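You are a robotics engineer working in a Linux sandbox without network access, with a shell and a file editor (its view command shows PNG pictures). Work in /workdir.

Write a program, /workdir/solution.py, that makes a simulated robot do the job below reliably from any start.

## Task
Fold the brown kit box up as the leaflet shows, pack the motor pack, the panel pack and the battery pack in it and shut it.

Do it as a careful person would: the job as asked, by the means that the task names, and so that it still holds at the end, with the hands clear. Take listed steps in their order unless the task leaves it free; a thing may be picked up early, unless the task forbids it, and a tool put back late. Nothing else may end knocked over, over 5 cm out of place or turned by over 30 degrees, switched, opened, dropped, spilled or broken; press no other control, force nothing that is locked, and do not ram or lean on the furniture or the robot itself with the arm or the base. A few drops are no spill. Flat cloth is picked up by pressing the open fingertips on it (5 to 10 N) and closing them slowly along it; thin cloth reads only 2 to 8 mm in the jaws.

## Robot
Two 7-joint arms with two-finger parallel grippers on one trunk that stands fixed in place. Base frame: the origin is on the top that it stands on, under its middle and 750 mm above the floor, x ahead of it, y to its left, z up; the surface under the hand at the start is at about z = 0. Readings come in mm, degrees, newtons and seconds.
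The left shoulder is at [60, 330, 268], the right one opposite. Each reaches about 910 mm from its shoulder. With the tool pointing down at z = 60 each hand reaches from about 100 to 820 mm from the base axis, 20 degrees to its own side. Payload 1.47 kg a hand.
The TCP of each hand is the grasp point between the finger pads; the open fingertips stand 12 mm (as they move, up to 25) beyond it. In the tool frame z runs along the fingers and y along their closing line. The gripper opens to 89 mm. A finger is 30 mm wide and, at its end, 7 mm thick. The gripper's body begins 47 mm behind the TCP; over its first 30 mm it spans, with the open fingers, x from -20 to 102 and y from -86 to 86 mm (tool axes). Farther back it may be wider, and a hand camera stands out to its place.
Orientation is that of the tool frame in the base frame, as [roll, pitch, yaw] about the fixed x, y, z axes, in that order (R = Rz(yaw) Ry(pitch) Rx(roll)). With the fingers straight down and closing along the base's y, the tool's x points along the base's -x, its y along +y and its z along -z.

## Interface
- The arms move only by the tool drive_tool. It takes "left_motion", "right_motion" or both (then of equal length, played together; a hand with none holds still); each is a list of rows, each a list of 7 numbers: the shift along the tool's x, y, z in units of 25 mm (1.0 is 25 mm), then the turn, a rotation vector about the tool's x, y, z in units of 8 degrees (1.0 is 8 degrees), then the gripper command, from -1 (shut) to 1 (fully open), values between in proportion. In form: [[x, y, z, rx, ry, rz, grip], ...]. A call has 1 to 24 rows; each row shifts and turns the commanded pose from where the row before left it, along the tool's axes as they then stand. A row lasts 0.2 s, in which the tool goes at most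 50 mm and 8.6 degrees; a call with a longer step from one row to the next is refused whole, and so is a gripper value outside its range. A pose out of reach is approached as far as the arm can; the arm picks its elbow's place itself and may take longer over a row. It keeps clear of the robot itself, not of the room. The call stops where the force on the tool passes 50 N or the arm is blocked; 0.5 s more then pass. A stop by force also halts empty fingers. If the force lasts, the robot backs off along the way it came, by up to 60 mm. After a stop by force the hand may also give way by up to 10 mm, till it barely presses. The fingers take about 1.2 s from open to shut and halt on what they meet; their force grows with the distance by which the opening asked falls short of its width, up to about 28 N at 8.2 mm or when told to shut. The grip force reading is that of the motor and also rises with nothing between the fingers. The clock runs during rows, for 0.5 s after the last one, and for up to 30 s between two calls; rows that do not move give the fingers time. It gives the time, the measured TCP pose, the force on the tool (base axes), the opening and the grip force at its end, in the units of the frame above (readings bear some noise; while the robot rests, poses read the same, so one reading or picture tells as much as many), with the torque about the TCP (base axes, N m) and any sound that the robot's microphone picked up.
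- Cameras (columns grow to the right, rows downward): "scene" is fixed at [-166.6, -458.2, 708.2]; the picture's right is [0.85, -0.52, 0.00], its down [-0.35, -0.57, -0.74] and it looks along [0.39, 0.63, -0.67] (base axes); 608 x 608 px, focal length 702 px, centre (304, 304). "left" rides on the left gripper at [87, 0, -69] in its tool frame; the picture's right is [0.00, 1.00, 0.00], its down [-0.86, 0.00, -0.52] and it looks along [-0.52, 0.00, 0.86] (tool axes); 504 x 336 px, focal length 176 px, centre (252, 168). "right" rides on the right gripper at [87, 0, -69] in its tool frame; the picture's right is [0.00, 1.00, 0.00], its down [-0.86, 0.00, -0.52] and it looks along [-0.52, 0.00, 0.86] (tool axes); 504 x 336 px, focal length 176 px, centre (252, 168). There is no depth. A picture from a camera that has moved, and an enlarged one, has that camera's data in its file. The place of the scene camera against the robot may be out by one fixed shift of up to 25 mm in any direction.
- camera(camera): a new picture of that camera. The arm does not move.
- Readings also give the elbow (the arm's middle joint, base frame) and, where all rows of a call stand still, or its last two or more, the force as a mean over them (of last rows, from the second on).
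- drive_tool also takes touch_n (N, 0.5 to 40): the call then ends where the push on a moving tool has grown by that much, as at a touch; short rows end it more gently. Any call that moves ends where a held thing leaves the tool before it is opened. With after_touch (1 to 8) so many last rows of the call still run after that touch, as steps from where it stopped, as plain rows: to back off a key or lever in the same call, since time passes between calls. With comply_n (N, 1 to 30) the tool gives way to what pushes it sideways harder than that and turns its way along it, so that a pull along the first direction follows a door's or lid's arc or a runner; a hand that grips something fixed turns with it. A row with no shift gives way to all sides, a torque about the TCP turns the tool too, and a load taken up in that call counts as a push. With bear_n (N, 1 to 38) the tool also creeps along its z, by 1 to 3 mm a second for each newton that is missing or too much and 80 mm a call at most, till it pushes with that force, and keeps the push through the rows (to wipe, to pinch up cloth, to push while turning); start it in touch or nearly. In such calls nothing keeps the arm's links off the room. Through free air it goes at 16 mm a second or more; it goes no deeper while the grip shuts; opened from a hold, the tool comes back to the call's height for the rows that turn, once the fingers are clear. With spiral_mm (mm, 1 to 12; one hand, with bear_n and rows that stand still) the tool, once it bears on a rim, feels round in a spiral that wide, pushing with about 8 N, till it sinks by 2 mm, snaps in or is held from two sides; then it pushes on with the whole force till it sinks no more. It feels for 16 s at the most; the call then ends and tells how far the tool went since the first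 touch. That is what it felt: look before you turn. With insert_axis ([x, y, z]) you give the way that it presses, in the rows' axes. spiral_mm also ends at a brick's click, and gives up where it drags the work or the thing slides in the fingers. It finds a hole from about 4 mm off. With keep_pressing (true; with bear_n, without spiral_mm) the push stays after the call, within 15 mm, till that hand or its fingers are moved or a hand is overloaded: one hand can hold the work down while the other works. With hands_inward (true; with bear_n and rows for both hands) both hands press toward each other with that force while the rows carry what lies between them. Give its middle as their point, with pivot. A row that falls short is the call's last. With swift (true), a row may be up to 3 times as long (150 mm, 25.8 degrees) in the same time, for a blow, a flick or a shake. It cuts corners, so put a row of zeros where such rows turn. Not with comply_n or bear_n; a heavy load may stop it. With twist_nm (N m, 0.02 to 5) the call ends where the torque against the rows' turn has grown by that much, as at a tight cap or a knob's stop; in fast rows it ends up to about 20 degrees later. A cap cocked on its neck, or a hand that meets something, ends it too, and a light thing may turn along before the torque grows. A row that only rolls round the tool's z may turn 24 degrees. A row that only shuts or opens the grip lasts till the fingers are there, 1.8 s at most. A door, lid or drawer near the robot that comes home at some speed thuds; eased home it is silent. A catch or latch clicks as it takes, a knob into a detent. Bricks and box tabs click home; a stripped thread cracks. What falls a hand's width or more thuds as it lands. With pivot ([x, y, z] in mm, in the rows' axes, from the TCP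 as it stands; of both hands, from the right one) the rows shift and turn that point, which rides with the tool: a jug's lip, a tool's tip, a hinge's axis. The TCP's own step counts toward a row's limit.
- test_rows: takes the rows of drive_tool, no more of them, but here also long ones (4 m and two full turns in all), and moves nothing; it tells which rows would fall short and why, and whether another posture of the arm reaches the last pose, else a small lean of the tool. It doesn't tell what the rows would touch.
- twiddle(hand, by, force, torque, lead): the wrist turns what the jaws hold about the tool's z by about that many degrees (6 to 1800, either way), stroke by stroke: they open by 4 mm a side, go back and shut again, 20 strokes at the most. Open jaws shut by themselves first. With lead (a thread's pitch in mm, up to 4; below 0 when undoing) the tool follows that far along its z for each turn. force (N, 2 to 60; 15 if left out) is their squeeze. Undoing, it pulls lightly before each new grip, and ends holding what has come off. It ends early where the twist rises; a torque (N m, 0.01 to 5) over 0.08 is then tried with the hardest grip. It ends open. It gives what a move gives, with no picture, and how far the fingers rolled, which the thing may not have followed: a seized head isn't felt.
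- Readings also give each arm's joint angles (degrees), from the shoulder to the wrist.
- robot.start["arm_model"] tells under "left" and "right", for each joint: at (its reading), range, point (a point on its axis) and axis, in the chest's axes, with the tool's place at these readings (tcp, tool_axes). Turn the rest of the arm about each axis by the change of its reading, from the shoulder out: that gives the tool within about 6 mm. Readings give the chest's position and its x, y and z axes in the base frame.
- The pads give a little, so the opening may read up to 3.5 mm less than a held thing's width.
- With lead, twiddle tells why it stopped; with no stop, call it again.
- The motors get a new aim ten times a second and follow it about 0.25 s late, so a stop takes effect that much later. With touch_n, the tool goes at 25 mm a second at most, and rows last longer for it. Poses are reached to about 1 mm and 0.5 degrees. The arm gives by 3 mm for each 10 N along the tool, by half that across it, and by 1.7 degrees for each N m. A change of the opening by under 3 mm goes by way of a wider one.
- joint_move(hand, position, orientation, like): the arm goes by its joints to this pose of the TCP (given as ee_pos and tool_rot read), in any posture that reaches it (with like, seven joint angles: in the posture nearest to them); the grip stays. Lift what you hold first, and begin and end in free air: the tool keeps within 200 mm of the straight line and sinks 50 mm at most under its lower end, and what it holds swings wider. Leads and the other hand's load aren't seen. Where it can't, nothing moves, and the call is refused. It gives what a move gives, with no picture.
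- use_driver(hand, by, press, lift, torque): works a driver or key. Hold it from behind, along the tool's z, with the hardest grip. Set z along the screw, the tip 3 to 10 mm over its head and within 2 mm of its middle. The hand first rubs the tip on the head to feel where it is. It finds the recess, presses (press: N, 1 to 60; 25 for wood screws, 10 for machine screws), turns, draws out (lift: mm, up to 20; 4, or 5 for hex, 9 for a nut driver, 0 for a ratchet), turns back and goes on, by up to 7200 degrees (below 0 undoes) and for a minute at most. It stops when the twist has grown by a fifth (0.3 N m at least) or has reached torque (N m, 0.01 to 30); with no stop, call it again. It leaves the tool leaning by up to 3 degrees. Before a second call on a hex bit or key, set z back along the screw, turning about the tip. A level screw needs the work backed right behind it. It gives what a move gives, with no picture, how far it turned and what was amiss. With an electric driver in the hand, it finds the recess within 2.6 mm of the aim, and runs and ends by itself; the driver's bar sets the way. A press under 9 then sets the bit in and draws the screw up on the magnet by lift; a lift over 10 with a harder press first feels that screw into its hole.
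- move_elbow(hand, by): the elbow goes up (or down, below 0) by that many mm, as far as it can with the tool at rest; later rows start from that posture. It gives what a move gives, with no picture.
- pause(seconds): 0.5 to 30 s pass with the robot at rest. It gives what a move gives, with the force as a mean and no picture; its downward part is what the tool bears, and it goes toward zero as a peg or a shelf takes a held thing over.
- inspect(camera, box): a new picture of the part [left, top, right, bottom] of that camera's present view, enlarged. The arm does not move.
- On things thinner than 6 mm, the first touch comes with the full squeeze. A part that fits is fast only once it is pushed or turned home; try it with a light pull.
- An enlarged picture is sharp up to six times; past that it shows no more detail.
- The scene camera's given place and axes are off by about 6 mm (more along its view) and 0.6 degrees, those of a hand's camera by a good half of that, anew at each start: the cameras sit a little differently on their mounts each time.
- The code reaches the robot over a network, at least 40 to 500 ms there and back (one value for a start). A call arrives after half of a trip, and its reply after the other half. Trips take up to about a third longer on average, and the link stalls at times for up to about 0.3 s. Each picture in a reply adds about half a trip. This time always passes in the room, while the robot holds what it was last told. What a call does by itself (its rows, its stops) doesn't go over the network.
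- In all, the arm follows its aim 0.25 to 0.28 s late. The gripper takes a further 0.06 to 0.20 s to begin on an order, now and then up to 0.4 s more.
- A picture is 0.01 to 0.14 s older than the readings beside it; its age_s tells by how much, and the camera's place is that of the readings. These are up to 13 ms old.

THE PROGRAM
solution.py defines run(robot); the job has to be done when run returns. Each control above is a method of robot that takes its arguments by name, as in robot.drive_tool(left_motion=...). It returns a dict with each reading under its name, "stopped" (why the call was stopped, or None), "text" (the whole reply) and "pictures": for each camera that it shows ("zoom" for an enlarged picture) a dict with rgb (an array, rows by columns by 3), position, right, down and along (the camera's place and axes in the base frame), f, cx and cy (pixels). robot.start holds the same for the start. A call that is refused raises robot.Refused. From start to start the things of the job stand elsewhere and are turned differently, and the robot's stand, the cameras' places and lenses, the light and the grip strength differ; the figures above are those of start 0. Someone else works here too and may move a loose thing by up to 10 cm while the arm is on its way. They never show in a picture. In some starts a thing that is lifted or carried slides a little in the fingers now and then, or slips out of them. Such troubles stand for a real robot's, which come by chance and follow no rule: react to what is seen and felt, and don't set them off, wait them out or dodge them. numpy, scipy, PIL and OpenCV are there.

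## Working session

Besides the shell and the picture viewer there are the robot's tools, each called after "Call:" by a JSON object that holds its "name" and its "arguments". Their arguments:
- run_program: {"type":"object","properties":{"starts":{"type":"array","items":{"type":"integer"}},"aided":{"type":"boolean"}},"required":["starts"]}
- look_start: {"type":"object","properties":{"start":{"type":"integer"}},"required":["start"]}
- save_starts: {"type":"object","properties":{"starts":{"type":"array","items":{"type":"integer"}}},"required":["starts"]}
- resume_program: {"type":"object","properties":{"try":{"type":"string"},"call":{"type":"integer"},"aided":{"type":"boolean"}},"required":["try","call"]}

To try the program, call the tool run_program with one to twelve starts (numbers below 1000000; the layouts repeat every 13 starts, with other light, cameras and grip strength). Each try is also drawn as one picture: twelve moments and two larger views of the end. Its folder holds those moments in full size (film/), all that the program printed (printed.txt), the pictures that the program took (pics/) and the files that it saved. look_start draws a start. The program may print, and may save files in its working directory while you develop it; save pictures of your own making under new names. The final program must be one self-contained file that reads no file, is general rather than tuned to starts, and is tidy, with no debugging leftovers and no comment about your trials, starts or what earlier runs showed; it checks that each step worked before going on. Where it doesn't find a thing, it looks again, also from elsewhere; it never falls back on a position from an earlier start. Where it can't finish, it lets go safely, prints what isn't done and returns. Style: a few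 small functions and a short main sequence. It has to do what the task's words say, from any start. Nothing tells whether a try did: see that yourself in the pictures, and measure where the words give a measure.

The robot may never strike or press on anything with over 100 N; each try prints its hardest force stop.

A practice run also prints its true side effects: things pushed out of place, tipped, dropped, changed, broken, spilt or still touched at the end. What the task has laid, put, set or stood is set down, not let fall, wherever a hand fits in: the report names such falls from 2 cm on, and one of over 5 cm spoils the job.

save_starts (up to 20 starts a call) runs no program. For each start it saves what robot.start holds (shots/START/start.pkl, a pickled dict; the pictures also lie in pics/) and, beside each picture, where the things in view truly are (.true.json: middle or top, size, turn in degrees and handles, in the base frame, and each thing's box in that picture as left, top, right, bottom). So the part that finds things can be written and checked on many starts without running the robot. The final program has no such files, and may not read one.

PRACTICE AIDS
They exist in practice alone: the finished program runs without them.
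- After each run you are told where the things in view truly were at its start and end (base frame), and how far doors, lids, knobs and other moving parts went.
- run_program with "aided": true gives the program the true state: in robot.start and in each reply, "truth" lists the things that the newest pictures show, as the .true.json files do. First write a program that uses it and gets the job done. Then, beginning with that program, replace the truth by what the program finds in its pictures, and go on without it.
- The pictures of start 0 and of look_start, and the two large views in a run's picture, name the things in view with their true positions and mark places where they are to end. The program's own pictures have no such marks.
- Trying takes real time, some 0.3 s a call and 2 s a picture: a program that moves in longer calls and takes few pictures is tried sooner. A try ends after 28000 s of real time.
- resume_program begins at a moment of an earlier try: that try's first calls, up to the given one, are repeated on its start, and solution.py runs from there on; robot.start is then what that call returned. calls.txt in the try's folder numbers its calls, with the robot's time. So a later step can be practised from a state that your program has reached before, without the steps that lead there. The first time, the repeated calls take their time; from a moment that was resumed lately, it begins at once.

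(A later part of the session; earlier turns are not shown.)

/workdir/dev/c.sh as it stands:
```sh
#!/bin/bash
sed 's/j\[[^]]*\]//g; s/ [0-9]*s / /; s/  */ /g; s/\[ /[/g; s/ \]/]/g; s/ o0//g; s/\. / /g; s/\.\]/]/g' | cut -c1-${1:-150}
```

Call:
{"name": "run_program", "arguments": {"starts": [78,79,80,81,82,84,86,88,90], "aided": true}}

```text
start 78: the program ran to its end; ended at 1223 s after 726 calls; force stops 1, the hardest at 50 N; side effects: none; picture: runs/070_start78/film.png
truly, at the start (base frame, mm): brown kit box middle [163.0, 152.0, 2.0], turned 0.0 degrees; motor pack middle [318.0, -121.0, 22.0], turned 127.0 degrees; brown kit box inside top [163.0, 154.0, 3.0], turned 0.0 degrees; panel pack middle [252.0, -162.0, 17.0], turned 118.0 degrees; battery pack middle [186.0, -203.0, 18.0], turned 130.0 degrees; box leaflet middle [420.0, 187.0, 133.0], turned -88.0 degrees; pack board middle [252.0, -162.0, 4.0], turned 122.0 degrees; brown kit box right side middle [284.0, 153.0, 2.0], turned to 0.0 degrees (shut 90.0, open 0.0); brown kit box right front ear middle [284.0, 56.0, 2.0], turned to -0.0 degrees (shut 90.0, open 0.0); brown kit box right back ear middle [283.0, 248.0, 2.0], turned to 0.0 degrees (shut 90.0, open 0.0); brown kit box front wall middle [164.0, 57.0, 2.0], turned to -0.0 degrees (shut 90.0, open 0.0); brown kit box wall top middle [164.0, 29.0, 2.0], turned to -0.0 degrees (shut 90.0, open 0.0); brown kit box right lid wing middle [272.0, 342.0, 2.0], turned to 0.0 degrees (shut 90.0, open 0.0); brown kit box back wall middle [162.0, 248.0, 2.0], turned to -0.0 degrees (shut 90.0, open 0.0); brown kit box inner wall middle [164.0, 2.0, 2.0], turned to 0.0 degrees (shut 90.0, open 0.0); brown kit box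 lid middle [162.0, 339.0, 2.0], turned to 0.0 degrees (shut 90.0, open 0.0)
truly, at the end (base frame, mm): brown kit box middle [198.0, 58.0, 2.0], turned -6.0 degrees; motor pack middle [154.0, 35.0, 17.0], turned -5.0 degrees; brown kit box inside top [198.0, 59.0, 3.0], turned -6.0 degrees; panel pack middle [237.0, 47.0, 12.0], turned -6.0 degrees; battery pack middle [159.0, 85.0, 13.0], turned -4.0 degrees; brown kit box wall top middle [191.0, -10.0, 50.0], turned to 79.7 degrees (shut 90.0, open 0.0); brown kit box inner wall middle [191.0, -7.0, 27.0], turned to 99.3 degrees (shut 90.0, open 0.0); brown kit box front wall middle [190.0, -14.0, 26.0], turned to 89.5 degrees (shut 90.0, open 0.0); brown kit box left back ear middle [135.0, 133.0, 26.0], turned to 90.4 degrees (shut 90.0, open 0.0); brown kit box left side middle [101.0, 68.0, 26.0], turned to 88.7 degrees (shut 90.0, open 0.0); brown kit box right back ear middle [274.0, 116.0, 25.0], turned to 94.2 degrees (shut 90.0, open 0.0); brown kit box right side middle [294.0, 48.0, 26.0], turned to 90.1 degrees (shut 90.0, open 0.0); brown kit box lid flap middle [220.0, 268.0, 111.0], turned to 76.7 degrees (shut 90.0, open 0.0); brown kit box left lid wing middle [124.0, 227.0, 66.0], turned to 93.3 degrees (shut 90.0, open 0.0); brown kit box lid middle [215.0, 227.0, 50.0], turned to 34.4 degrees (shut 90.0, open 0.0); brown kit box back wall middle [208.0, 153.0, 4.0], turned to 6.1 degrees (shut 90.0, open 0.0)
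truly, parts that move: brown kit box right side turns from 90 (shut) to 0 (open) degrees: 0 at the start, 0 to 146.3 on the way, 90.1 at the end; brown kit box right front ear turns from 90 (shut) to 0 (open) degrees: -0 at the start, -24.9 to 148.5 on the way, 89.6 at the end; brown kit box right back ear turns from 90 (shut) to 0 (open) degrees: 0 at the start, -24.8 to 172 on the way, 94.2 at the end; brown kit box front wall turns from 90 (shut) to 0 (open) degrees: -0 at the start, -0.2 to 90.6 on the way, 89.5 at the end; brown kit box wall top turns from 90 (shut) to 0 (open) degrees: -0 at the start, -0 to 83.1 on the way, 79.7 at the end; brown kit box right lid wing turns from 90 (shut) to 0 (open) degrees: 0 at the start, 0 to 172 on the way, 90.7 at the end; brown kit box back wall turns from 90 (shut) to 0 (open) degrees: -0 at the start, -1 to 90.7 on the way, 6.1 at the end; brown kit box inner wall turns from 90 (shut) to 0 (open) degrees: 0 at the start, 0 to 126.5 on the way, 99.3 at the end
0
trial: stopped in row 12 (left hand): the force on the tool passed its limit at 50 N (the readings are from after the stop); the commanded pose is now the measured one
Stopped: shut_lid did not work. Not done: shut lid

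start 79: the program ran to its end; ended at 923 s after 602 calls; force stops 0; side effects: none; picture: runs/070_start79/film.png
truly, at the start (base frame, mm): brown kit box middle [180.0, 150.0, 2.0], turned -16.0 degrees; motor pack middle [270.0, -349.0, 22.0], turned 22.0 degrees; brown kit box inside top [180.0, 152.0, 3.0], turned -16.0 degrees; panel pack middle [247.0, -274.0, 17.0], turned 13.0 degrees; battery pack middle [223.0, -200.0, 18.0], turned 25.0 degrees; box leaflet middle [515.0, -29.0, 133.0], turned -108.0 degrees; brown kit box right side middle [296.0, 117.0, 2.0], turned to 0.0 degrees (shut 90.0, open 0.0); brown kit box right front ear middle [268.0, 23.0, 2.0], turned to -0.0 degrees (shut 90.0, open 0.0); pack board middle [247.0, -274.0, 4.0], turned 17.0 degrees; brown kit box right back ear middle [322.0, 208.0, 2.0], turned to 0.0 degrees (shut 90.0, open 0.0); brown kit box front wall middle [153.0, 58.0, 2.0], turned to -0.0 degrees (shut 90.0, open 0.0); brown kit box wall top middle [145.0, 32.0, 2.0], turned to -0.0 degrees (shut 90.0, open 0.0); brown kit box inner wall middle [138.0, 6.0, 2.0], turned to 0.0 degrees (shut 90.0, open 0.0); brown kit box right lid wing middle [339.0, 301.0, 2.0], turned to 0.0 degrees (shut 90.0, open 0.0); brown kit box back wall middle [207.0, 242.0, 2.0], turned to -0.0 degrees (shut 90.0, open 0.0); brown kit box lid middle [232.0, 329.0, 2.0], turned to 0.0 degrees (shut 90.0, open 0.0)
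truly, at the end (base frame, mm): brown kit box lid middle [178.0, 66.0, 54.0], turned to 89.1 degrees (shut 90.0, open 0.0); brown kit box wall top middle [168.0, -10.0, 50.0], turned to 80.3 degrees (shut 90.0, open 0.0); brown kit box lid flap middle [169.0, -1.0, 39.0], turned to 89.7 degrees (shut 90.0, open 0.0); brown kit box right lid wing middle [267.0, 50.0, 36.0], turned to 94.5 degrees (shut 90.0, open 0.0); brown kit box back wall middle [187.0, 131.0, 26.0], turned to 87.0 degrees (shut 90.0, open 0.0); brown kit box inner wall middle [169.0, -6.0, 27.0], turned to 98.8 degrees (shut 90.0, open 0.0); brown kit box left lid wing middle [87.0, 74.0, 36.0], turned to 90.8 degrees (shut 90.0, open 0.0); brown kit box front wall middle [168.0, -13.0, 26.0], turned to 89.5 degrees (shut 90.0, open 0.0); brown kit box right side middle [273.0, 46.0, 26.0], turned to 89.5 degrees (shut 90.0, open 0.0); brown kit box left side middle [81.0, 71.0, 26.0], turned to 88.8 degrees (shut 90.0, open 0.0); box leaflet middle [515.0, -29.0, 133.0], turned -108.0 degrees; pack board middle [247.0, -274.0, 4.0], turned 17.0 degrees
truly, parts that move: brown kit box right side turns from 90 (shut) to 0 (open) degrees: 0 at the start, 0 to 146.5 on the way, 89.5 at the end; brown kit box right front ear turns from 90 (shut) to 0 (open) degrees: -0 at the start, -25.6 to 148.3 on the way, 89.6 at the end; brown kit box right back ear turns from 90 (shut) to 0 (open) degrees: 0 at the start, -25.6 to 172 on the way, 89.4 at the end; brown kit box front wall turns from 90 (shut) to 0 (open) degrees: -0 at the start, -0.2 to 90.6 on the way, 89.5 at the end; brown kit box wall top turns from 90 (shut) to 0 (open) degrees: -0 at the start, -0 to 84.1 on the way, 80.3 at the end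; brown kit box inner wall turns from 90 (shut) to 0 (open) degrees: 0 at the start, 0 to 120.8 on the way, 98.8 at the end; brown kit box right lid wing turns from 90 (shut) to 0 (open) degrees: 0 at the start, 0 to 172 on the way, 94.5 at the end; brown kit box back wall turns from 90 (shut) to 0 (open) degrees: -0 at the start, -0.7 to 90.6 on the way, 87 at the end
1

start 80: the program ran to its end; ended at 1302 s after 795 calls; force stops 2, the hardest at 50 N; side effects: none; picture: runs/070_start80/film.png
truly, at the start (base frame, mm): brown kit box middle [164.0, -141.0, 2.0], turned -12.0 degrees; motor pack middle [84.0, -575.0, 22.0], turned -52.0 degrees; brown kit box inside top [164.0, -139.0, 3.0], turned -12.0 degrees; panel pack middle [149.0, -532.0, 17.0], turned -61.0 degrees; battery pack middle [215.0, -490.0, 18.0], turned -49.0 degrees; box leaflet middle [462.0, -191.0, 133.0], turned -106.0 degrees; brown kit box right lid wing middle [309.0, 23.0, 2.0], turned to 0.0 degrees (shut 90.0, open 0.0); brown kit box right back ear middle [301.0, -71.0, 2.0], turned to 0.0 degrees (shut 90.0, open 0.0); brown kit box right side middle [282.0, -165.0, 2.0], turned to 0.0 degrees (shut 90.0, open 0.0); brown kit box lid middle [201.0, 42.0, 2.0], turned to 0.0 degrees (shut 90.0, open 0.0); pack board middle [149.0, -532.0, 4.0], turned -57.0 degrees; brown kit box back wall middle [183.0, -47.0, 2.0], turned to -0.0 degrees (shut 90.0, open 0.0); brown kit box lid flap middle [218.0, 126.0, 2.0], turned to 0.0 degrees (shut 90.0, open 0.0); brown kit box right front ear middle [262.0, -260.0, 2.0], turned to -0.0 degrees (shut 90.0, open 0.0); yellow t-shirt middle [101.0, -1023.0, 36.0]
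truly, at the end (base frame, mm): brown kit box middle [190.0, 55.0, 2.0], turned -2.0 degrees; motor pack middle [148.0, 27.0, 17.0], turned 0.0 degrees; brown kit box inside top [190.0, 57.0, 3.0], turned -2.0 degrees; panel pack middle [231.0, 49.0, 12.0], turned -4.0 degrees; battery pack middle [151.0, 81.0, 13.0], turned 1.0 degrees; brown kit box wall top middle [188.0, -13.0, 50.0], turned to 85.4 degrees (shut 90.0, open 0.0); brown kit box lid flap middle [198.0, 252.0, 120.0], turned to 84.8 degrees (shut 90.0, open 0.0); brown kit box inner wall middle [188.0, -9.0, 26.0], turned to 93.8 degrees (shut 90.0, open 0.0); brown kit box front wall middle [188.0, -17.0, 26.0], turned to 89.4 degrees (shut 90.0, open 0.0); brown kit box left back ear middle [123.0, 126.0, 26.0], turned to 90.9 degrees (shut 90.0, open 0.0); brown kit box left side middle [94.0, 59.0, 26.0], turned to 89.1 degrees (shut 90.0, open 0.0); brown kit box right back ear middle [262.0, 119.0, 26.0], turned to 93.0 degrees (shut 90.0, open 0.0); brown kit box right side middle [287.0, 52.0, 26.0], turned to 89.8 degrees (shut 90.0, open 0.0); brown kit box left lid wing middle [105.0, 212.0, 71.0], turned to 93.5 degrees (shut 90.0, open 0.0); brown kit box lid middle [196.0, 220.0, 57.0], turned to 39.2 degrees (shut 90.0, open 0.0); brown kit box right lid wing middle [287.0, 205.0, 71.0], turned to 93.7 degrees (shut 90.0, open 0.0)
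truly, parts that move: brown kit box right lid wing turns from 90 (shut) to 0 (open) degrees: 0 at the start, 0 to 172 on the way, 93.7 at the end; brown kit box right back ear turns from 90 (shut) to 0 (open) degrees: 0 at the start, -25.7 to 172 on the way, 93 at the end; brown kit box right side turns from 90 (shut) to 0 (open) degrees: 0 at the start, 0 to 146.6 on the way, 89.8 at the end; brown kit box lid turns from 90 (shut) to 0 (open) degrees: 0 at the start, -0.5 to 86.5 on the way, 39.2 at the end; brown kit box back wall turns from 90 (shut) to 0 (open) degrees: -0 at the start, -0.4 to 90.6 on the way, 7.8 at the end; brown kit box lid flap turns from 90 (shut) to 0 (open) degrees: 0 at the start, 0 to 137.2 on the way, 84.8 at the end; brown kit box right front ear turns from 90 (shut) to 0 (open) degrees: -0 at the start, -25.8 to 146.9 on the way, 89.6 at the end; brown kit box inner wall turns from 90 (shut) to 0 (open) degrees: 0 at the start, 0 to 109.2 on the way, 93.8 at the end
2
drag_blank: stopped in row 10 (right hand): the force on the tool passed its limit at 50 N (the readings are from after the stop); the commanded pose is now the measured one
roll_wall: the box is not where it was
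trial: stopped in row 12 (left hand): the force on the tool passed its limit at 50 N (the readings are from after the stop); the commanded pose is now the measured one
Stopped: shut_lid did not work. Not done: shut lid

start 81: the program ran to its end; ended at 1166 s after 637 calls; force stops 0; side effects: none; picture: runs/070_start81/film.png
truly, at the start (base frame, mm): brown kit box middle [174.0, 145.0, 2.0], turned -12.0 degrees; motor pack middle [197.0, -169.0, 22.0], turned -63.0 degrees; brown kit box inside top [175.0, 147.0, 3.0], turned -12.0 degrees; panel pack middle [270.0, -140.0, 17.0], turned -72.0 degrees; battery pack middle [342.0, -111.0, 18.0], turned -60.0 degrees; box leaflet middle [473.0, 210.0, 133.0], turned -81.0 degrees; brown kit box right back ear middle [312.0, 213.0, 2.0], turned to 0.0 degrees (shut 90.0, open 0.0); brown kit box right lid wing middle [321.0, 307.0, 2.0], turned to 0.0 degrees (shut 90.0, open 0.0); brown kit box right side middle [292.0, 120.0, 2.0], turned to 0.0 degrees (shut 90.0, open 0.0); pack board middle [270.0, -140.0, 4.0], turned -68.0 degrees; brown kit box back wall middle [194.0, 239.0, 2.0], turned to -0.0 degrees (shut 90.0, open 0.0); brown kit box right front ear middle [272.0, 25.0, 2.0], turned to -0.0 degrees (shut 90.0, open 0.0); brown kit box lid middle [213.0, 327.0, 2.0], turned to 0.0 degrees (shut 90.0, open 0.0); brown kit box lid flap middle [231.0, 411.0, 2.0], turned to 0.0 degrees (shut 90.0, open 0.0); brown kit box front wall middle [154.0, 51.0, 2.0], turned to -0.0 degrees (shut 90.0, open 0.0); brown kit box wall top middle [148.0, 25.0, 2.0], turned to -0.0 degrees (shut 90.0, open 0.0)
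truly, at the end (base frame, mm): brown kit box middle [184.0, 59.0, 2.0], turned -4.0 degrees; brown kit box lid middle [185.0, 67.0, 53.0], turned to 89.9 degrees (shut 90.0, open 0.0); brown kit box wall top middle [179.0, -9.0, 50.0], turned to 83.6 degrees (shut 90.0, open 0.0); brown kit box lid flap middle [179.0, -1.0, 37.0], turned to 89.2 degrees (shut 90.0, open 0.0); brown kit box right lid wing middle [273.0, 56.0, 35.0], turned to 97.9 degrees (shut 90.0, open 0.0); brown kit box back wall middle [190.0, 132.0, 26.0], turned to 87.1 degrees (shut 90.0, open 0.0); brown kit box inner wall middle [179.0, -5.0, 27.0], turned to 95.5 degrees (shut 90.0, open 0.0); brown kit box left lid wing middle [94.0, 70.0, 35.0], turned to 93.3 degrees (shut 90.0, open 0.0); brown kit box front wall middle [178.0, -12.0, 26.0], turned to 89.4 degrees (shut 90.0, open 0.0); brown kit box right side middle [280.0, 52.0, 26.0], turned to 89.4 degrees (shut 90.0, open 0.0); brown kit box left side middle [87.0, 67.0, 26.0], turned to 89.0 degrees (shut 90.0, open 0.0); pack board middle [271.0, -143.0, 4.0], turned -68.0 degrees; box leaflet middle [473.0, 210.0, 133.0], turned -81.0 degrees
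truly, parts that move: brown kit box right back ear turns from 90 (shut) to 0 (open) degrees: 0 at the start, -25.7 to 172 on the way, 89.4 at the end; brown kit box right lid wing turns from 90 (shut) to 0 (open) degrees: 0 at the start, 0 to 172 on the way, 97.9 at the end; brown kit box right side turns from 90 (shut) to 0 (open) degrees: 0 at the start, 0 to 146.7 on the way, 89.4 at the end; brown kit box back wall turns from 90 (shut) to 0 (open) degrees: -0 at the start, -0.2 to 90.7 on the way, 87.1 at the end; brown kit box right front ear turns from 90 (shut) to 0 (open) degrees: -0 at the start, -25.7 to 152.4 on the way, 89.6 at the end; brown kit box lid turns from 90 (shut) to 0 (open) degrees: 0 at the start, -1 to 89.9 on the way, 89.9 at the end; brown kit box lid flap turns from 90 (shut) to 0 (open) degrees: 0 at the start, 0 to 110.3 on the way, 89.2 at the end; brown kit box front wall turns from 90 (shut) to 0 (open) degrees: -0 at the start, -0.2 to 90.7 on the way, 89.4 at the end
3
carry: the box is not where it was
carry: the box is not where it was

start 82: the program ran to its end; ended at 1125 s after 627 calls; force stops 0; side effects: none; picture: runs/070_start82/film.png
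truly, at the start (base frame, mm): brown kit box middle [152.0, -148.0, 2.0], turned -22.0 degrees; motor pack middle [215.0, -491.0, 22.0], turned 106.0 degrees; panel pack middle [138.0, -506.0, 17.0], turned 97.0 degrees; battery pack middle [62.0, -521.0, 18.0], turned 109.0 degrees; box leaflet middle [482.0, -148.0, 133.0], turned -84.0 degrees; brown kit box right lid wing middle [325.0, -13.0, 2.0], turned to 0.0 degrees (shut 90.0, open 0.0); brown kit box right back ear middle [300.0, -104.0, 2.0], turned to 0.0 degrees (shut 90.0, open 0.0); brown kit box right side middle [264.0, -193.0, 2.0], turned to 0.0 degrees (shut 90.0, open 0.0); brown kit box lid middle [222.0, 25.0, 2.0], turned to 0.0 degrees (shut 90.0, open 0.0); brown kit box lid flap middle [254.0, 105.0, 2.0], turned to 0.0 degrees (shut 90.0, open 0.0); brown kit box back wall middle [188.0, -59.0, 2.0], turned to -0.0 degrees (shut 90.0, open 0.0); yellow t-shirt middle [101.0, -923.0, 36.0]; brown kit box right front ear middle [228.0, -283.0, 2.0], turned to -0.0 degrees (shut 90.0, open 0.0); blue tray middle [195.0, -935.0, 20.0], turned -90.0 degrees; pack board middle [138.0, -506.0, 4.0], turned 101.0 degrees; brown kit box left lid wing middle [121.0, 69.0, 2.0], turned to 0.0 degrees (shut 90.0, open 0.0)
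truly, at the end (base frame, mm): brown kit box lid middle [182.0, 67.0, 52.0], turned to 90.9 degrees (shut 90.0, open 0.0); brown kit box wall top middle [169.0, -7.0, 50.0], turned to 86.7 degrees (shut 90.0, open 0.0); brown kit box back wall middle [194.0, 132.0, 26.0], turned to 87.2 degrees (shut 90.0, open 0.0); brown kit box right lid wing middle [271.0, 48.0, 34.0], turned to 94.7 degrees (shut 90.0, open 0.0); brown kit box inner wall middle [170.0, -3.0, 26.0], turned to 92.5 degrees (shut 90.0, open 0.0); brown kit box left lid wing middle [92.0, 80.0, 34.0], turned to 92.9 degrees (shut 90.0, open 0.0); brown kit box front wall middle [169.0, -10.0, 26.0], turned to 89.4 degrees (shut 90.0, open 0.0); brown kit box right side middle [276.0, 43.0, 26.0], turned to 89.5 degrees (shut 90.0, open 0.0); brown kit box left side middle [86.0, 77.0, 26.0], turned to 89.0 degrees (shut 90.0, open 0.0); box leaflet middle [482.0, -148.0, 133.0], turned -84.0 degrees
truly, parts that move: brown kit box right lid wing turns from 90 (shut) to 0 (open) degrees: 0 at the start, 0 to 172 on the way, 94.7 at the end; brown kit box right back ear turns from 90 (shut) to 0 (open) degrees: 0 at the start, -27.8 to 172 on the way, 89.4 at the end; brown kit box right side turns from 90 (shut) to 0 (open) degrees: 0 at the start, 0 to 147.2 on the way, 89.5 at the end; brown kit box lid turns from 90 (shut) to 0 (open) degrees: 0 at the start, -0.2 to 90.9 on the way, 90.9 at the end; brown kit box lid flap turns from 90 (shut) to 0 (open) degrees: 0 at the start, 0 to 115.9 on the way, 88.4 at the end; brown kit box back wall turns from 90 (shut) to 0 (open) degrees: -0 at the start, -0.3 to 90.7 on the way, 87.2 at the end; brown kit box right front ear turns from 90 (shut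) to 0 (open) degrees: -0 at the start, -27.9 to 144.7 on the way, 89.6 at the end; brown kit box left lid wing turns from 90 (shut) to 0 (open) degrees: 0 at the start, 0 to 172 on the way, 92.9 at the end
4

start 84: the program ran to its end; ended at 1199 s after 766 calls; force stops 3, the hardest at 59 N; side effects: none; picture: runs/070_start84/film.png
truly, at the start (base frame, mm): brown kit box middle [120.0, 182.0, 2.0], turned 175.0 degrees; motor pack middle [173.0, 520.0, 22.0], turned 51.0 degrees; brown kit box inside top [120.0, 181.0, 3.0], turned 175.0 degrees; panel pack middle [117.0, 574.0, 17.0], turned 42.0 degrees; battery pack middle [62.0, 629.0, 18.0], turned 54.0 degrees; pack board middle [117.0, 574.0, 4.0], turned 46.0 degrees; yellow t-shirt middle [149.0, 973.0, 36.0]; blue tray middle [55.0, 985.0, 20.0], turned 90.0 degrees; brown kit box left back ear middle [233.0, 78.0, 2.0], turned to 0.0 degrees (shut 90.0, open 0.0); brown kit box left lid wing middle [215.0, -15.0, 2.0], turned to 0.0 degrees (shut 90.0, open 0.0); brown kit box left side middle [241.0, 172.0, 2.0], turned to 0.0 degrees (shut 90.0, open 0.0)
truly, at the end (base frame, mm): brown kit box middle [194.0, -56.0, 2.0], turned -178.0 degrees; motor pack middle [154.0, -27.0, 17.0], turned -1.0 degrees; brown kit box inside top [194.0, -57.0, 3.0], turned -178.0 degrees; panel pack middle [235.0, -47.0, 12.0], turned 3.0 degrees; battery pack middle [154.0, -75.0, 13.0], turned -3.0 degrees; brown kit box wall top middle [191.0, 13.0, 50.0], turned to 79.2 degrees (shut 90.0, open 0.0); brown kit box inner wall middle [191.0, 9.0, 27.0], turned to 99.8 degrees (shut 90.0, open 0.0); brown kit box front wall middle [191.0, 16.0, 26.0], turned to 89.5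 degrees (shut 90.0, open 0.0); brown kit box right back ear middle [127.0, -126.0, 26.0], turned to 90.6 degrees (shut 90.0, open 0.0); brown kit box right side middle [97.0, -60.0, 26.0], turned to 89.2 degrees (shut 90.0, open 0.0); brown kit box left back ear middle [265.0, -119.0, 25.0], turned to 94.6 degrees (shut 90.0, open 0.0); brown kit box left side middle [290.0, -52.0, 26.0], turned to 91.0 degrees (shut 90.0, open 0.0); brown kit box right lid wing middle [109.0, -220.0, 66.0], turned to 91.7 degrees (shut 90.0, open 0.0); brown kit box lid middle [201.0, -226.0, 50.0], turned to 33.0 degrees (shut 90.0, open 0.0); brown kit box lid flap middle [203.0, -276.0, 113.0], turned to 50.8 degrees (shut 90.0, open 0.0); brown kit box back wall middle [198.0, -151.0, 5.0], turned to 7.1 degrees (shut 90.0, open 0.0)
truly, parts that move: brown kit box left back ear turns from 90 (shut) to 0 (open) degrees: 0 at the start, -22.1 to 172 on the way, 94.6 at the end; brown kit box left lid wing turns from 90 (shut) to 0 (open) degrees: 0 at the start, 0 to 172 on the way, 93.5 at the end; brown kit box left side turns from 90 (shut) to 0 (open) degrees: 0 at the start, 0 to 145.3 on the way, 91 at the end; brown kit box left front ear turns from 90 (shut) to 0 (open) degrees: -0 at the start, -22.2 to 149.9 on the way, 89.6 at the end; brown kit box inner wall turns from 90 (shut) to 0 (open) degrees: 0 at the start, 0 to 113.9 on the way, 99.8 at the end; brown kit box wall top turns from 90 (shut) to 0 (open) degrees: -0 at the start, -0 to 83.9 on the way, 79.2 at the end; brown kit box front wall turns from 90 (shut) to 0 (open) degrees: -0 at the start, -0.2 to 90.6 on the way, 89.5 at the end; brown kit box right front ear turns from 90 (shut) to 0 (open) degrees: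 -0 at the start, -23 to 148.1 on the way, 89.6 at the end
6
drag_blank: stopped in row 4 (left hand): the force on the tool passed its limit at 50 N (the readings are from after the stop); the commanded pose is now the measured one
trial: stopped in row 12 (right hand): the force on the tool passed its limit at 50 N (the readings are from after the stop); the commanded pose is now the measured one
shut_lid: stopped in row 10 (right hand): the force on the tool passed its limit at 59 N (the readings are from after the stop); the commanded pose is now the measured one
Stopped: shut_lid did not work. Not done: shut lid

start 86: the program ran to its end; ended at 1420 s after 751 calls; force stops 1, the hardest at 50 N; side effects: none; picture: runs/070_start86/film.png
truly, at the start (base frame, mm): brown kit box middle [151.0, -144.0, 2.0], turned -176.0 degrees; motor pack middle [200.0, 269.0, 22.0], turned -178.0 degrees; brown kit box inside top [151.0, -146.0, 3.0], turned -176.0 degrees; panel pack middle [195.0, 191.0, 17.0], turned 173.0 degrees; battery pack middle [191.0, 114.0, 18.0], turned -175.0 degrees; brown kit box left side middle [271.0, -137.0, 2.0], turned to 0.0 degrees (shut 90.0, open 0.0); brown kit box left front ear middle [265.0, -40.0, 2.0], turned to -0.0 degrees (shut 90.0, open 0.0); brown kit box left back ear middle [277.0, -232.0, 2.0], turned to 0.0 degrees (shut 90.0, open 0.0); pack board middle [195.0, 191.0, 4.0], turned 177.0 degrees; brown kit box front wall middle [145.0, -49.0, 2.0], turned to -0.0 degrees (shut 90.0, open 0.0); brown kit box wall top middle [143.0, -21.0, 2.0], turned to -0.0 degrees (shut 90.0, open 0.0); brown kit box inner wall middle [142.0, 5.0, 2.0], turned to 0.0 degrees (shut 90.0, open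 0.0); brown kit box left lid wing middle [273.0, -326.0, 2.0], turned to 0.0 degrees (shut 90.0, open 0.0); brown kit box back wall middle [157.0, -240.0, 2.0], turned to -0.0 degrees (shut 90.0, open 0.0)
truly, at the end (base frame, mm): brown kit box middle [202.0, -86.0, 2.0], turned -176.0 degrees; motor pack middle [163.0, -57.0, 17.0], turned 177.0 degrees; brown kit box lid flap middle [200.0, -56.0, 57.0], turned to 66.6 degrees (shut 90.0, open 0.0); brown kit box wall top middle [197.0, -17.0, 50.0], turned to 82.3 degrees (shut 90.0, open 0.0); brown kit box lid middle [206.0, -132.0, 51.0], turned to 125.3 degrees (shut 90.0, open 0.0); brown kit box inner wall middle [197.0, -21.0, 27.0], turned to 96.8 degrees (shut 90.0, open 0.0); brown kit box front wall middle [197.0, -14.0, 26.0], turned to 89.5 degrees (shut 90.0, open 0.0); brown kit box right side middle [105.0, -93.0, 26.0], turned to 88.6 degrees (shut 90.0, open 0.0); brown kit box left lid wing middle [292.0, -118.0, 35.0], turned to 107.5 degrees (shut 90.0, open 0.0); brown kit box left side middle [299.0, -78.0, 26.0], turned to 88.6 degrees (shut 90.0, open 0.0); brown kit box left back ear middle [299.0, -120.0, 26.0], turned to 172.0 degrees (shut 90.0, open 0.0); brown kit box back wall middle [209.0, -176.0, 16.0], turned to 36.7 degrees (shut 90.0, open 0.0); pack board middle [193.0, 206.0, 4.0], turned 179.0 degrees; box leaflet middle [-204.0, -48.0, 133.0], turned 102.0 degrees
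truly, parts that move: brown kit box left side turns from 90 (shut) to 0 (open) degrees: 0 at the start, 0 to 144.7 on the way, 88.6 at the end; brown kit box left front ear turns from 90 (shut) to 0 (open) degrees: -0 at the start, -20.6 to 148.4 on the way, 89.9 at the end; brown kit box left back ear turns from 90 (shut) to 0 (open) degrees: 0 at the start, -20.6 to 172 on the way, 172 at the end; brown kit box front wall turns from 90 (shut) to 0 (open) degrees: -0 at the start, -0.2 to 90.6 on the way, 89.5 at the end; brown kit box wall top turns from 90 (shut) to 0 (open) degrees: -0 at the start, -0 to 96.2 on the way, 82.3 at the end; brown kit box inner wall turns from 90 (shut) to 0 (open) degrees: 0 at the start, 0 to 108.3 on the way, 96.8 at the end; brown kit box left lid wing turns from 90 (shut) to 0 (open) degrees: 0 at the start, 0 to 172 on the way, 107.5 at the end; brown kit box back wall turns from 90 (shut) to 0 (open) degrees: -0 at the start, -0.2 to 90.7 on the way, 36.7 at the end
8
carry: the box is not where it was
carry: the box is not where it was
trial: stopped in row 12 (right hand): the force on the tool passed its limit at 50 N (the readings are from after the stop); the commanded pose is now the measured one
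Stopped: shut_lid did not work. Not done: shut lid

start 88: the program ran to its end; ended at 1032 s after 659 calls; force stops 0; side effects: none; picture: runs/070_start88/film.png
truly, at the start (base frame, mm): brown kit box middle [73.0, -180.0, 2.0], turned -172.0 degrees; motor pack middle [155.0, 72.0, 22.0], turned -1.0 degrees; brown kit box inside top [73.0, -182.0, 3.0], turned -172.0 degrees; panel pack middle [163.0, 150.0, 17.0], turned -10.0 degrees; battery pack middle [171.0, 228.0, 18.0], turned 2.0 degrees; brown kit box left back ear middle [206.0, -257.0, 2.0], turned to 0.0 degrees (shut 90.0, open 0.0); brown kit box left lid wing middle [209.0, -352.0, 2.0], turned to 0.0 degrees (shut 90.0, open 0.0); brown kit box left side middle [192.0, -163.0, 2.0], turned to 0.0 degrees (shut 90.0, open 0.0); pack board middle [163.0, 150.0, 4.0], turned -6.0 degrees; brown kit box left front ear middle [178.0, -66.0, 2.0], turned to -0.0 degrees (shut 90.0, open 0.0); brown kit box back wall middle [87.0, -275.0, 2.0], turned to -0.0 degrees (shut 90.0, open 0.0); brown kit box lid middle [100.0, -365.0, 2.0], turned to 0.0 degrees (shut 90.0, open 0.0); brown kit box lid flap middle [112.0, -450.0, 2.0], turned to 0.0 degrees (shut 90.0, open 0.0)
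truly, at the end (base frame, mm): brown kit box lid middle [184.0, -65.0, 53.0], turned to 90.1 degrees (shut 90.0, open 0.0); brown kit box wall top middle [177.0, 10.0, 50.0], turned to 86.6 degrees (shut 90.0, open 0.0); brown kit box lid flap middle [178.0, 2.0, 36.0], turned to 88.9 degrees (shut 90.0, open 0.0); brown kit box back wall middle [189.0, -131.0, 26.0], turned to 87.1 degrees (shut 90.0, open 0.0); brown kit box left lid wing middle [273.0, -54.0, 35.0], turned to 95.3 degrees (shut 90.0, open 0.0); brown kit box inner wall middle [178.0, 6.0, 26.0], turned to 92.6 degrees (shut 90.0, open 0.0); brown kit box front wall middle [177.0, 14.0, 26.0], turned to 89.4 degrees (shut 90.0, open 0.0); brown kit box left side middle [279.0, -50.0, 26.0], turned to 91.0 degrees (shut 90.0, open 0.0); brown kit box right side middle [86.0, -66.0, 26.0], turned to 89.0 degrees (shut 90.0, open 0.0); pack board middle [162.0, 159.0, 4.0], turned -5.0 degrees; box leaflet middle [-237.0, -133.0, 133.0], turned 108.0 degrees
truly, parts that move: brown kit box left back ear turns from 90 (shut) to 0 (open) degrees: 0 at the start, -24.4 to 172 on the way, 89.5 at the end; brown kit box left lid wing turns from 90 (shut) to 0 (open) degrees: 0 at the start, 0 to 172 on the way, 95.3 at the end; brown kit box left side turns from 90 (shut) to 0 (open) degrees: 0 at the start, 0 to 146.1 on the way, 91 at the end; brown kit box left front ear turns from 90 (shut) to 0 (open) degrees: -0 at the start, -24.4 to 145.9 on the way, 89.6 at the end; brown kit box back wall turns from 90 (shut) to 0 (open) degrees: -0 at the start, -1.3 to 90.7 on the way, 87.1 at the end; brown kit box lid turns from 90 (shut) to 0 (open) degrees: 0 at the start, -0.9 to 90.1 on the way, 90.1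 at the end; brown kit box lid flap turns from 90 (shut) to 0 (open) degrees: 0 at the start, 0 to 112.3 on the way, 88.9 at the end; brown kit box front wall turns from 90 (shut) to 0 (open) degrees: -0 at the start, -0.2 to 90.6 on the way, 89.4 at the end
10
near_wing: the card gives way

start 90: the program ran to its end; ended at 819 s after 486 calls; force stops 2, the hardest at 64 N; side effects: none; picture: runs/070_start90/film.png
truly, at the start (base frame, mm): brown kit box middle [99.0, -163.0, 2.0], turned 20.0 degrees; motor pack middle [377.0, -578.0, 22.0], turned 66.0 degrees; panel pack middle [309.0, -540.0, 17.0], turned 57.0 degrees; battery pack middle [241.0, -502.0, 18.0], turned 69.0 degrees; box leaflet middle [438.0, -115.0, 133.0], turned -75.0 degrees; brown kit box right side middle [212.0, -121.0, 2.0], turned to 0.0 degrees (shut 90.0, open 0.0); brown kit box right back ear middle [179.0, -32.0, 2.0], turned to 0.0 degrees (shut 90.0, open 0.0); brown kit box right front ear middle [246.0, -213.0, 2.0], turned to -0.0 degrees (shut 90.0, open 0.0); pack board middle [309.0, -540.0, 4.0], turned 61.0 degrees; brown kit box right lid wing middle [137.0, 53.0, 2.0], turned to 0.0 degrees (shut 90.0, open 0.0); brown kit box back wall middle [66.0, -73.0, 2.0], turned to -0.0 degrees (shut 90.0, open 0.0); brown kit box front wall middle [132.0, -253.0, 2.0], turned to -0.0 degrees (shut 90.0, open 0.0); brown kit box inner wall middle [151.0, -304.0, 2.0], turned to -0.0 degrees (shut 90.0, open 0.0); brown kit box wall top middle [141.0, -279.0, 2.0], turned to -0.0 degrees (shut 90.0, open 0.0); brown kit box lid middle [35.0, 12.0, 2.0], turned to -0.0 degrees (shut 90.0, open 0.0)
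truly, at the end (base frame, mm): brown kit box middle [161.0, -9.0, 2.0], turned 0.0 degrees; motor pack middle [377.0, -578.0, 22.0], turned 66.0 degrees; brown kit box inside top [161.0, -7.0, 3.0], turned 0.0 degrees; panel pack middle [309.0, -540.0, 17.0], turned 57.0 degrees; battery pack middle [241.0, -502.0, 18.0], turned 69.0 degrees; brown kit box right back ear middle [231.0, 58.0, 26.0], turned to 92.6 degrees (shut 90.0, open 0.0); brown kit box left back ear middle [91.0, 58.0, 26.0], turned to 94.1 degrees (shut 90.0, open 0.0); brown kit box back wall middle [161.0, 87.0, 2.0], turned to -0.0 degrees (shut 90.0, open 0.0); brown kit box wall top middle [161.0, -77.0, 50.0], turned to 88.1 degrees (shut 90.0, open 0.0); brown kit box right side middle [258.0, -8.0, 26.0], turned to 89.9 degrees (shut 90.0, open 0.0); brown kit box left side middle [64.0, -9.0, 26.0], turned to 89.1 degrees (shut 90.0, open 0.0); brown kit box inner wall middle [161.0, -73.0, 26.0], turned to 91.1 degrees (shut 90.0, open 0.0); brown kit box front wall middle [161.0, -81.0, 26.0], turned to 89.4 degrees (shut 90.0, open 0.0); brown kit box lid middle [161.0, 178.0, 2.0], turned to 0.0 degrees (shut 90.0, open 0.0); brown kit box right lid wing middle [271.0, 181.0, 2.0], turned to 0.4 degrees (shut 90.0, open 0.0); brown kit box left lid wing middle [51.0, 180.0, 2.0], turned to 0.3 degrees (shut 90.0, open 0.0)
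truly, parts that move: brown kit box right side turns from 90 (shut) to 0 (open) degrees: 0 at the start, 0 to 146.1 on the way, 89.9 at the end; brown kit box right back ear turns from 90 (shut) to 0 (open) degrees: 0 at the start, -25.4 to 172 on the way, 92.6 at the end; brown kit box right front ear turns from 90 (shut) to 0 (open) degrees: -0 at the start, -25.3 to 147.9 on the way, 89.6 at the end; brown kit box right lid wing turns from 90 (shut) to 0 (open) degrees: 0 at the start, 0 to 0.4 on the way, 0.4 at the end; brown kit box back wall turns from 90 (shut) to 0 (open) degrees: -0 at the start, -0.1 to 1 on the way, -0 at the end; brown kit box front wall turns from 90 (shut) to 0 (open) degrees: -0 at the start, -0.2 to 90.6 on the way, 89.4 at the end; brown kit box inner wall turns from 90 (shut) to 0 (open) degrees: -0 at the start, -0 to 109.5 on the way, 91.1 at the end; brown kit box wall top turns from 90 (shut) to 0 (open) degrees: -0 at the start, -0 to 91 on the way, 88.1 at the end
12
far_side: stopped in row 9 (left hand): the force on the tool passed its limit at 54 N (the readings are from after the stop) (hand on the other arm); the commanded pose is now the measured one
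far_side: stopped in row 9 (left hand): the force on the tool passed its limit at 64 N (the readings are from after the stop) (hand on the other arm); the commanded pose is now the measured one
near_wing: a pose was out of reach
near_wing: a pose was out of reach
near_wing: a pose was out of reach
Stopped: near_wing did not work. Not done: near wing, far wing, fold flap, back wall, pack box, trials, shut lid
```

```bash
cd /workdir && grep -H "^RESULT\|^TRIAL" runs/070_start*/log.txt | sed 's/runs.070_start//; s/.log.txt//' | cut -c1-140; for s in 78 79; do n=$(grep -n "==== pack_box" runs/070_start$s/log.txt | cut -d: -f1); echo "# $s"; sed -n "$((n+1)),$((n+42))p" runs/070_start$s/log.txt | dev/c.sh 180; done
```

```text
78:TRIAL B flap 50.603313051180606
78:RESULT B {'bw': 84, 'lid': 37, 'flap': 95} [ -5.1 -21. ]
78:TRIAL D flap -7.836304461571492
78:RESULT D {'bw': 8, 'lid': 36, 'flap': 77} [9.9 1.5]
79:TRIAL A flap 50.223604821555725
79:RESULT A {'bw': 88, 'lid': 65, 'flap': 108} [-0.6 -1.4]
79:TRIAL B flap 43.536956394578944
79:RESULT B {'bw': 84, 'lid': 70, 'flap': 97} [-4.2  0.4]
79:TRIAL C flap 40.03270517761157
79:RESULT C {'bw': 85, 'lid': 72, 'flap': 91} [-2.1 -0.5]
80:TRIAL D flap 49.442419879489975
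80:RESULT D {'bw': 84, 'lid': 35, 'flap': 96} [ -2.5 -22. ]
80:TRIAL B flap 52.447063191421016
80:RESULT B {'bw': 8, 'lid': 38, 'flap': 85} [26.7  1.8]
81:TRIAL B flap 52.464912402567776
81:RESULT B {'bw': 82, 'lid': 35, 'flap': 98} [ -7.8 -28.3]
81:TRIAL A flap 36.075353004891525
81:RESULT A {'bw': 88, 'lid': 67, 'flap': 97} [ 2.  -1.1]
81:TRIAL D flap 41.943229487843794
81:RESULT D {'bw': 84, 'lid': 68, 'flap': 103} [-3.4 -1.8]
82:TRIAL A flap 45.14611060221992
82:RESULT A {'bw': 90, 'lid': 61, 'flap': 116} [ 1.8 -3.6]
82:TRIAL B flap 47.23174135442186
82:RESULT B {'bw': 84, 'lid': 69, 'flap': 102} [-2.3 -1. ]
82:TRIAL C flap 43.44063515600564
82:RESULT C {'bw': 85, 'lid': 72, 'flap': 91} [-1.1  0.7]
84:TRIAL B flap 51.67482708271262
84:RESULT B {'bw': 63, 'lid': 27, 'flap': 57} [-24.  -58.6]
84:TRIAL D flap 56.748858081237735
84:RESULT D {'bw': 9, 'lid': 32, 'flap': 57} [ 7.  -1.4]
86:TRIAL D flap 52.50189421493278
86:RESULT D {'bw': 81, 'lid': 27, 'flap': 68} [-11.8 -31.1]
86:TRIAL C flap 55.3141147570091
86:RESULT C {'bw': 76, 'lid': 39, 'flap': 101} [-14.1 -32.3]
88:TRIAL A flap 54.52314298387102
88:RESULT A {'bw': 90, 'lid': 63, 'flap': 110} [-0.4 -3. ]
88:TRIAL B flap 44.20937763377992
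88:RESULT B {'bw': 84, 'lid': 71, 'flap': 94} [ 0.5 -1.2]
88:TRIAL C flap 41.15275974530571
88:RESULT C {'bw': 85, 'lid': 73, 'flap': 91} [ 0.6 -1.3]
# 78
state bw=36 fbe=95 ffe=90 fs=90 fwg=91 flap=50 fw=90 iw=98 nbe=91 nfe=90 ns=89 nwg=94 wt=81 box[0 0 2] -0
bring [-1 -1.4 0] -0.278358420544663
bring [-1 -1.4 0] -0.278358420544663
 see look True err[-0.2 1.8] 0.1 moved [-0.2 1.4] 
braced F[40.9 -96.3 39] e[0 0 0] F[-1 0 0] box[0 -1 2] 1
behind N[56.1 258.4 105.3] e[1 0.7 2.6] F[2 1 3] flap=58 box[2 -1 2] -0
upright N[51.8 80.5 172.1] e[0 0 0] F[0 0 0] F[40.5 -96.3 39.1] e[-0.4 -0 0.1] F[0 -1 1] flap=55 lid=6 box[3 0 2] -0
over N[53.1 47.7 101.9] e[0.7 -0 1.7] F[0 1 3] F[40.5 -96.5 39.2] e[-0.4 -0.2 0.2] F[-1 -1 0] bw=91 lid=51 box[3 0 2] -1
F gone N[52.7 47.9 101.4] e[0.3 0.2 1.2] F[1 0 3] F[44.3 -132.8 136.8] e[0 0 0] F[-1 0 0] box[3 -1 2] -1
TRIAL B flap 50.603313051180606
opened N[53 66.7 87.5] e[-0.2 -0.8 1.1] F[0 2 2] o57 lid=40 box[0 -12 2] -6
T0 N[53.7 61.7 76] e[0.1 -0.2 0.1] F[-1 0 2] o57 F[46.5 -96 133.9] e[0 0 0] F[1 1 0] bw=90 fbe=95 ffe=90 fs=90 fwg=91 flap=54 fw=90 iw=98 lid=38 nbe=91 nfe=90 ns=89 nwg=94 wt=81 bo
T55 N[52.6 62.8 74.5] e[0 0 0] F[1 1 1] o57 F[44.5 -91.9 115] e[0 0 0] F[0 -1 1] flap=61 box[-5 -21 2] -10
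T80 N[53.6 62 75.2] e[0.6 -0.2 1] F[0 4 7] o59 F[45.6 -80.7 106.9] e[0.6 -0 0.3] F[1 -3 1] flap=84 box[-5 -21 2] -10
T106 N[53.9 61.5 74] e[0.9 -0.6 0.9] F[1 3 4] o59 F[45.6 -68.2 105.2] e[0.6 1.2 1.2] F[0 -1 2] bw=84 flap=95 box[-5 -21 2] -10
RESULT B {'bw': 84, 'lid': 37, 'flap': 95} [-5.1 -21]
spoilt N[52.8 61.7 51.1] e[0 0 0] F[0 0 0] o57 bw=62 flap=55 lid=26 box[-24 -59 2] -20
 see look_round True err[-1.2 0.4] 0.6 moved [-24.8 -57.9] bw=-6/48 lid=92/25 flap=-20/55
bring [4.3 59.9 0] 19.443261716207218
 see look True err[0.6 2.2] 0.4 moved [1.8 1.8] 
pinched N[95.7 39.8 39.3] e[0 0 0] F[0 1 -1] o3 bw=44 lid=24 box[-1 -2 2] -0
carried N[95.3 39.1 39.1] e[0 0 0] F[1 -1 -1] o3 box[-2 -3 2] 0
 see look_round True err[0.3 3.5] 0.2 BIGERR moved [-1.6 0.5] 
bring [1.6 -0.5 0] -0.17018972846628344
 see look True err[-0 2.1] 0.1 moved [-0.4 -1.4] 
braced F[40.7 -97.7 39.9] e[0 0 0] F[0 -1 -1] box[0 -2 2] -0
 ! 526 stopped in row 12 (left hand): the force on the tool passed its limit at 50 N (the readings are from after the stop)
TROUBLE trial stopped in row 12 (left hand): the force on the tool passed its limit at 50 N (the readings are from after the stop); the commanded pose is now the measured one
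at N[64.4 161 104.1] e[0 0 0] F[0 1 6] F[39.8 -98.3 40.1] e[0 0 0] F[0 -1 0] flap=82 lid=83 box[2 -1 2] -2 t1
 see look_round True err[0.5 1] 0.5 moved [2.4 4.9] bw=-7/44 lid=77/42 flap=-8/55
bring [-0.3 -4 0] 1.545415503666277
 see look True err[-0.1 2.1] 0.4 moved [-0.6 1.1] 
braced F[42 -96.9 40.3] e[0 0 0] F[1 0 0] bw=21 flap=55 lid=42 box[0 -1 2] 1
behind N[51.7 164 80.1] e[0 0 0] F[0 0 2] bw=2 flap=102 lid=36 box[10 1 2] -3
wall up N[51.6 77.4 80.2] e[0 0 0] F[-1 0 0] F[41 -97.2 40.4] e[-1.1 -0.3 0.1] F[0 0 1] bw=8 box[10 1 2] -3
over N[51.8 47.6 100] e[0 0 0] F[1 -1 0] F[41 -97.2 40.4] e[-1.1 -0.3 0.1] F[0 0 -1] box[10 1 2] -3
F gone N[51.7 47.6 99.9] e[-0.1 -0 -0.1] F[0 1 -1] F[45.3 -131.1 135.6] e[0 0 0] F[0 0 0] flap=77 box[10 1 2] -3
TRIAL D flap -7.836304461571492
opened N[53 67.7 85.4] e[0 0 0] F[0 0 0] o58 box[10 1 2] -3
T0 N[54 62.3 74.9] e[0 -0.1 0] F[0 0 0] o58 F[44.2 -100.7 134.9] e[0 0 0] F[0 0 0] bw=8 fbe=94 ffe=90 fs=90 fwg=91 flap=77 fw=90 iw=99 lid=36 nbe=91 nfe=90 ns=89 nwg=93 wt=80 box[1
T55 N[52.3 62.7 73.4] e[0 0 0] F[0 -1 0] o58 F[44.3 -94.4 112.3] e[0 0 0] F[-1 -1 -1] box[10 1 2] -3
T80 N[53.9 63 74.5] e[0 0 0] F[0 0 0] o58 F[45.6 -83.6 102.3] e[0 0 0] F[-1 0 1] box[10 1 2] -3
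# 79
state bw=38 fbe=92 ffe=90 fs=90 fwg=96 flap=48 fw=90 iw=97 nbe=92 nfe=90 ns=89 nwg=93 wt=82 box[-1 1 2] -0
bring [-0.2 2.1 0] -0.016925383289247975
bring [-0.2 2.1 0] -0.016925383289247975
 see look True err[0.6 0.4] -0.1 moved [-0.6 1.4] 
braced F[39.2 -97.2 40.8] e[0 0 0] F[0 0 -1] box[-1 0 2] 0
behind N[56.5 258.8 102.9] e[1.4 2.6 -2.6] F[1 0 3] flap=65 box[-1 -2 3] 0 t1
upright N[51.9 80.2 173.1] e[0 0 0] F[-1 0 0] F[39.1 -97.4 41] e[-0.1 -0.2 0.2] F[-1 -1 0] flap=56 lid=6 box[0 0 2] -1
over N[52.3 49.2 101.5] e[-0.1 1.5 1.3] F[-1 1 3] F[39 -97.6 41] e[-0.2 -0.4 0.2] F[-1 0 0] bw=91 lid=49 box[1 -1 2] -1
F gone N[53.1 48.5 101] e[0.8 0.8 0.8] F[1 1 3] F[46 -131.8 136.3] e[0 0 0] F[0 0 -1] box[1 -1 2] -2
TRIAL A flap 50.223604821555725
T0 N[52.8 42.5 92.8] e[0.4 -0.3 0.3] F[0 1 2] F[42.9 -94.7 136.3] e[0 0 0] F[0 0 0] bw=91 fbe=92 ffe=90 fs=90 fwg=96 flap=55 fw=90 iw=97 lid=62 nbe=92 nfe=90 ns=89 nwg=93 wt=82 box
T55 N[52.3 43.1 91.8] e[0 0 0] F[1 -1 0] F[47.7 -93.5 113.2] e[0 0 0] F[0 -1 1] flap=60 box[0 -2 2] -2
T80 N[52.8 42.7 93.2] e[0.5 -0.1 0.7] F[0 2 1] F[45.6 -79.8 106.9] e[0 0 0] F[0 -2 1] flap=86 box[0 -1 2] -2
T106 N[52.6 42.8 93.4] e[0.3 0.4 1.8] F[-1 6 4] F[44.3 -70.9 103.2] e[-0.7 -1.5 -0.8] F[1 -5 2] flap=108 lid=65 box[-1 -1 2] -3
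RESULT A {'bw': 88, 'lid': 65, 'flap': 108} [-0.6 -1.4]
spoilt N[52.7 28.6 79.2] e[0.1 -0.2 3.5] F[0 5 10] flap=41 lid=85 box[-1 -2 2] -3
 see look_round True err[1.2 -0.5] 0.5 moved [0.8 -6] bw=51/50 lid=43/44 flap=44/45
bring [-0.9 6.5 0] 4.533030875309834
 see look True err[1 1.2] 0.5 moved [-0.2 1.7] 
braced F[42.4 -96.9 41.9] e[0 0 0] F[0 0 0] bw=50 flap=45 lid=44 box[-1 -1 2] -0
behind N[50 166 83.5] e[0 0 0] F[0 -1 0] box[-1 -1 2] -0
wall up N[54 76.8 79.6] e[0 0 0] F[1 1 1] F[42.4 -97.1 41.9] e[0 -0.2 0] F[0 -2 1] bw=90 lid=50 box[-1 -1 2] -0
over N[51.6 47.6 99.4] e[0 0 0] F[-1 1 1] F[42.3 -97 41.9] e[-0.1 -0.1 0] F[0 -1 0] lid=56 box[-1 -1 2] -0
F gone N[51.9 47.7 99.5] e[0.3 0 0.1] F[-1 1 1] F[42.3 -133.1 138] e[0 0 0] F[0 -1 0] box[0 -1 2] -0
TRIAL B flap 43.536956394578944
opened N[53.2 66.8 87.2] e[0 0 0] F[1 -1 0] o58 bw=82 lid=61 box[0 -6 2] -2
T0 N[53.5 62.9 74.3] e[0 -0.3 0.1] F[-1 0 1] o58 F[44.9 -94.7 136.3] e[0 0 0] F[0 0 0] bw=83 fbe=89 ffe=90 fs=90 fwg=96 flap=50 fw=90 iw=97 lid=64 nbe=89 nfe=90 ns=89 nwg=93 wt=82 
T55 N[53.4 60.9 73.2] e[0 0 0] F[0 1 0] o58 F[45.2 -92.4 112.2] e[0 0 0] F[0 -1 0] flap=67 lid=69 box[-3 -9 2] -4
T80 N[52.6 63 74.4] e[0 0 0] F[1 0 0] o58 F[44.8 -81.4 107.2] e[0 0 0] F[-1 -1 -1] flap=75 box[-5 -2 2] -2
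T106 N[53.4 63.3 74.1] e[0.3 1.2 1] F[-1 3 4] o59 F[45.4 -70.8 102.3] e[0.4 -1.3 -1.7] F[1 -5 0] flap=97 box[-4 0 2] -2
RESULT B {'bw': 84, 'lid': 70, 'flap': 97} [-4.2 0.4]
spoilt N[54.8 62.2 53.8] e[1.8 0 1.5] F[-1 -1 10] o59 bw=88 flap=36 lid=88 box[-4 0 2] -2
 see look_round True err[1.8 3.8] 0.4 BIGERR moved [-4.7 -0.3] bw=58/51 lid=42/48 flap=58/44
bring [3.5 5.5 0] 9.602715806693567
 see look True err[2.2 3.5] 0.6 BIGERR moved [0.4 -0.3] 
pinched F[22.2 -65.3 54.7] e[0 0 0] F[-1 0 1] o10 bw=51 flap=44 lid=48 box[-2 3 2] 0
carried F[22.7 -65.8 54.6] e[0.5 -0.5 -0.1] F[0 0 2] o10 box[-2 3 2] 0
 see look_round True err[1.7 -0.2] 0.1 moved [-0.4 2.7] bw=52/50 lid=47/48 flap=40/44
bring [0.4 -2.7 0] -0.11025754119486919
 see look True err[1.1 0.5] 0.1 moved [-0.6 0.7] 
braced F[39.1 -95.9 40] e[0 0 0] F[1 -1 0] box[-1 1 2] -0
behind N[50.9 162.7 81.8] e[0 0 0] F[1 0 0] box[-1 1 2] -0
```

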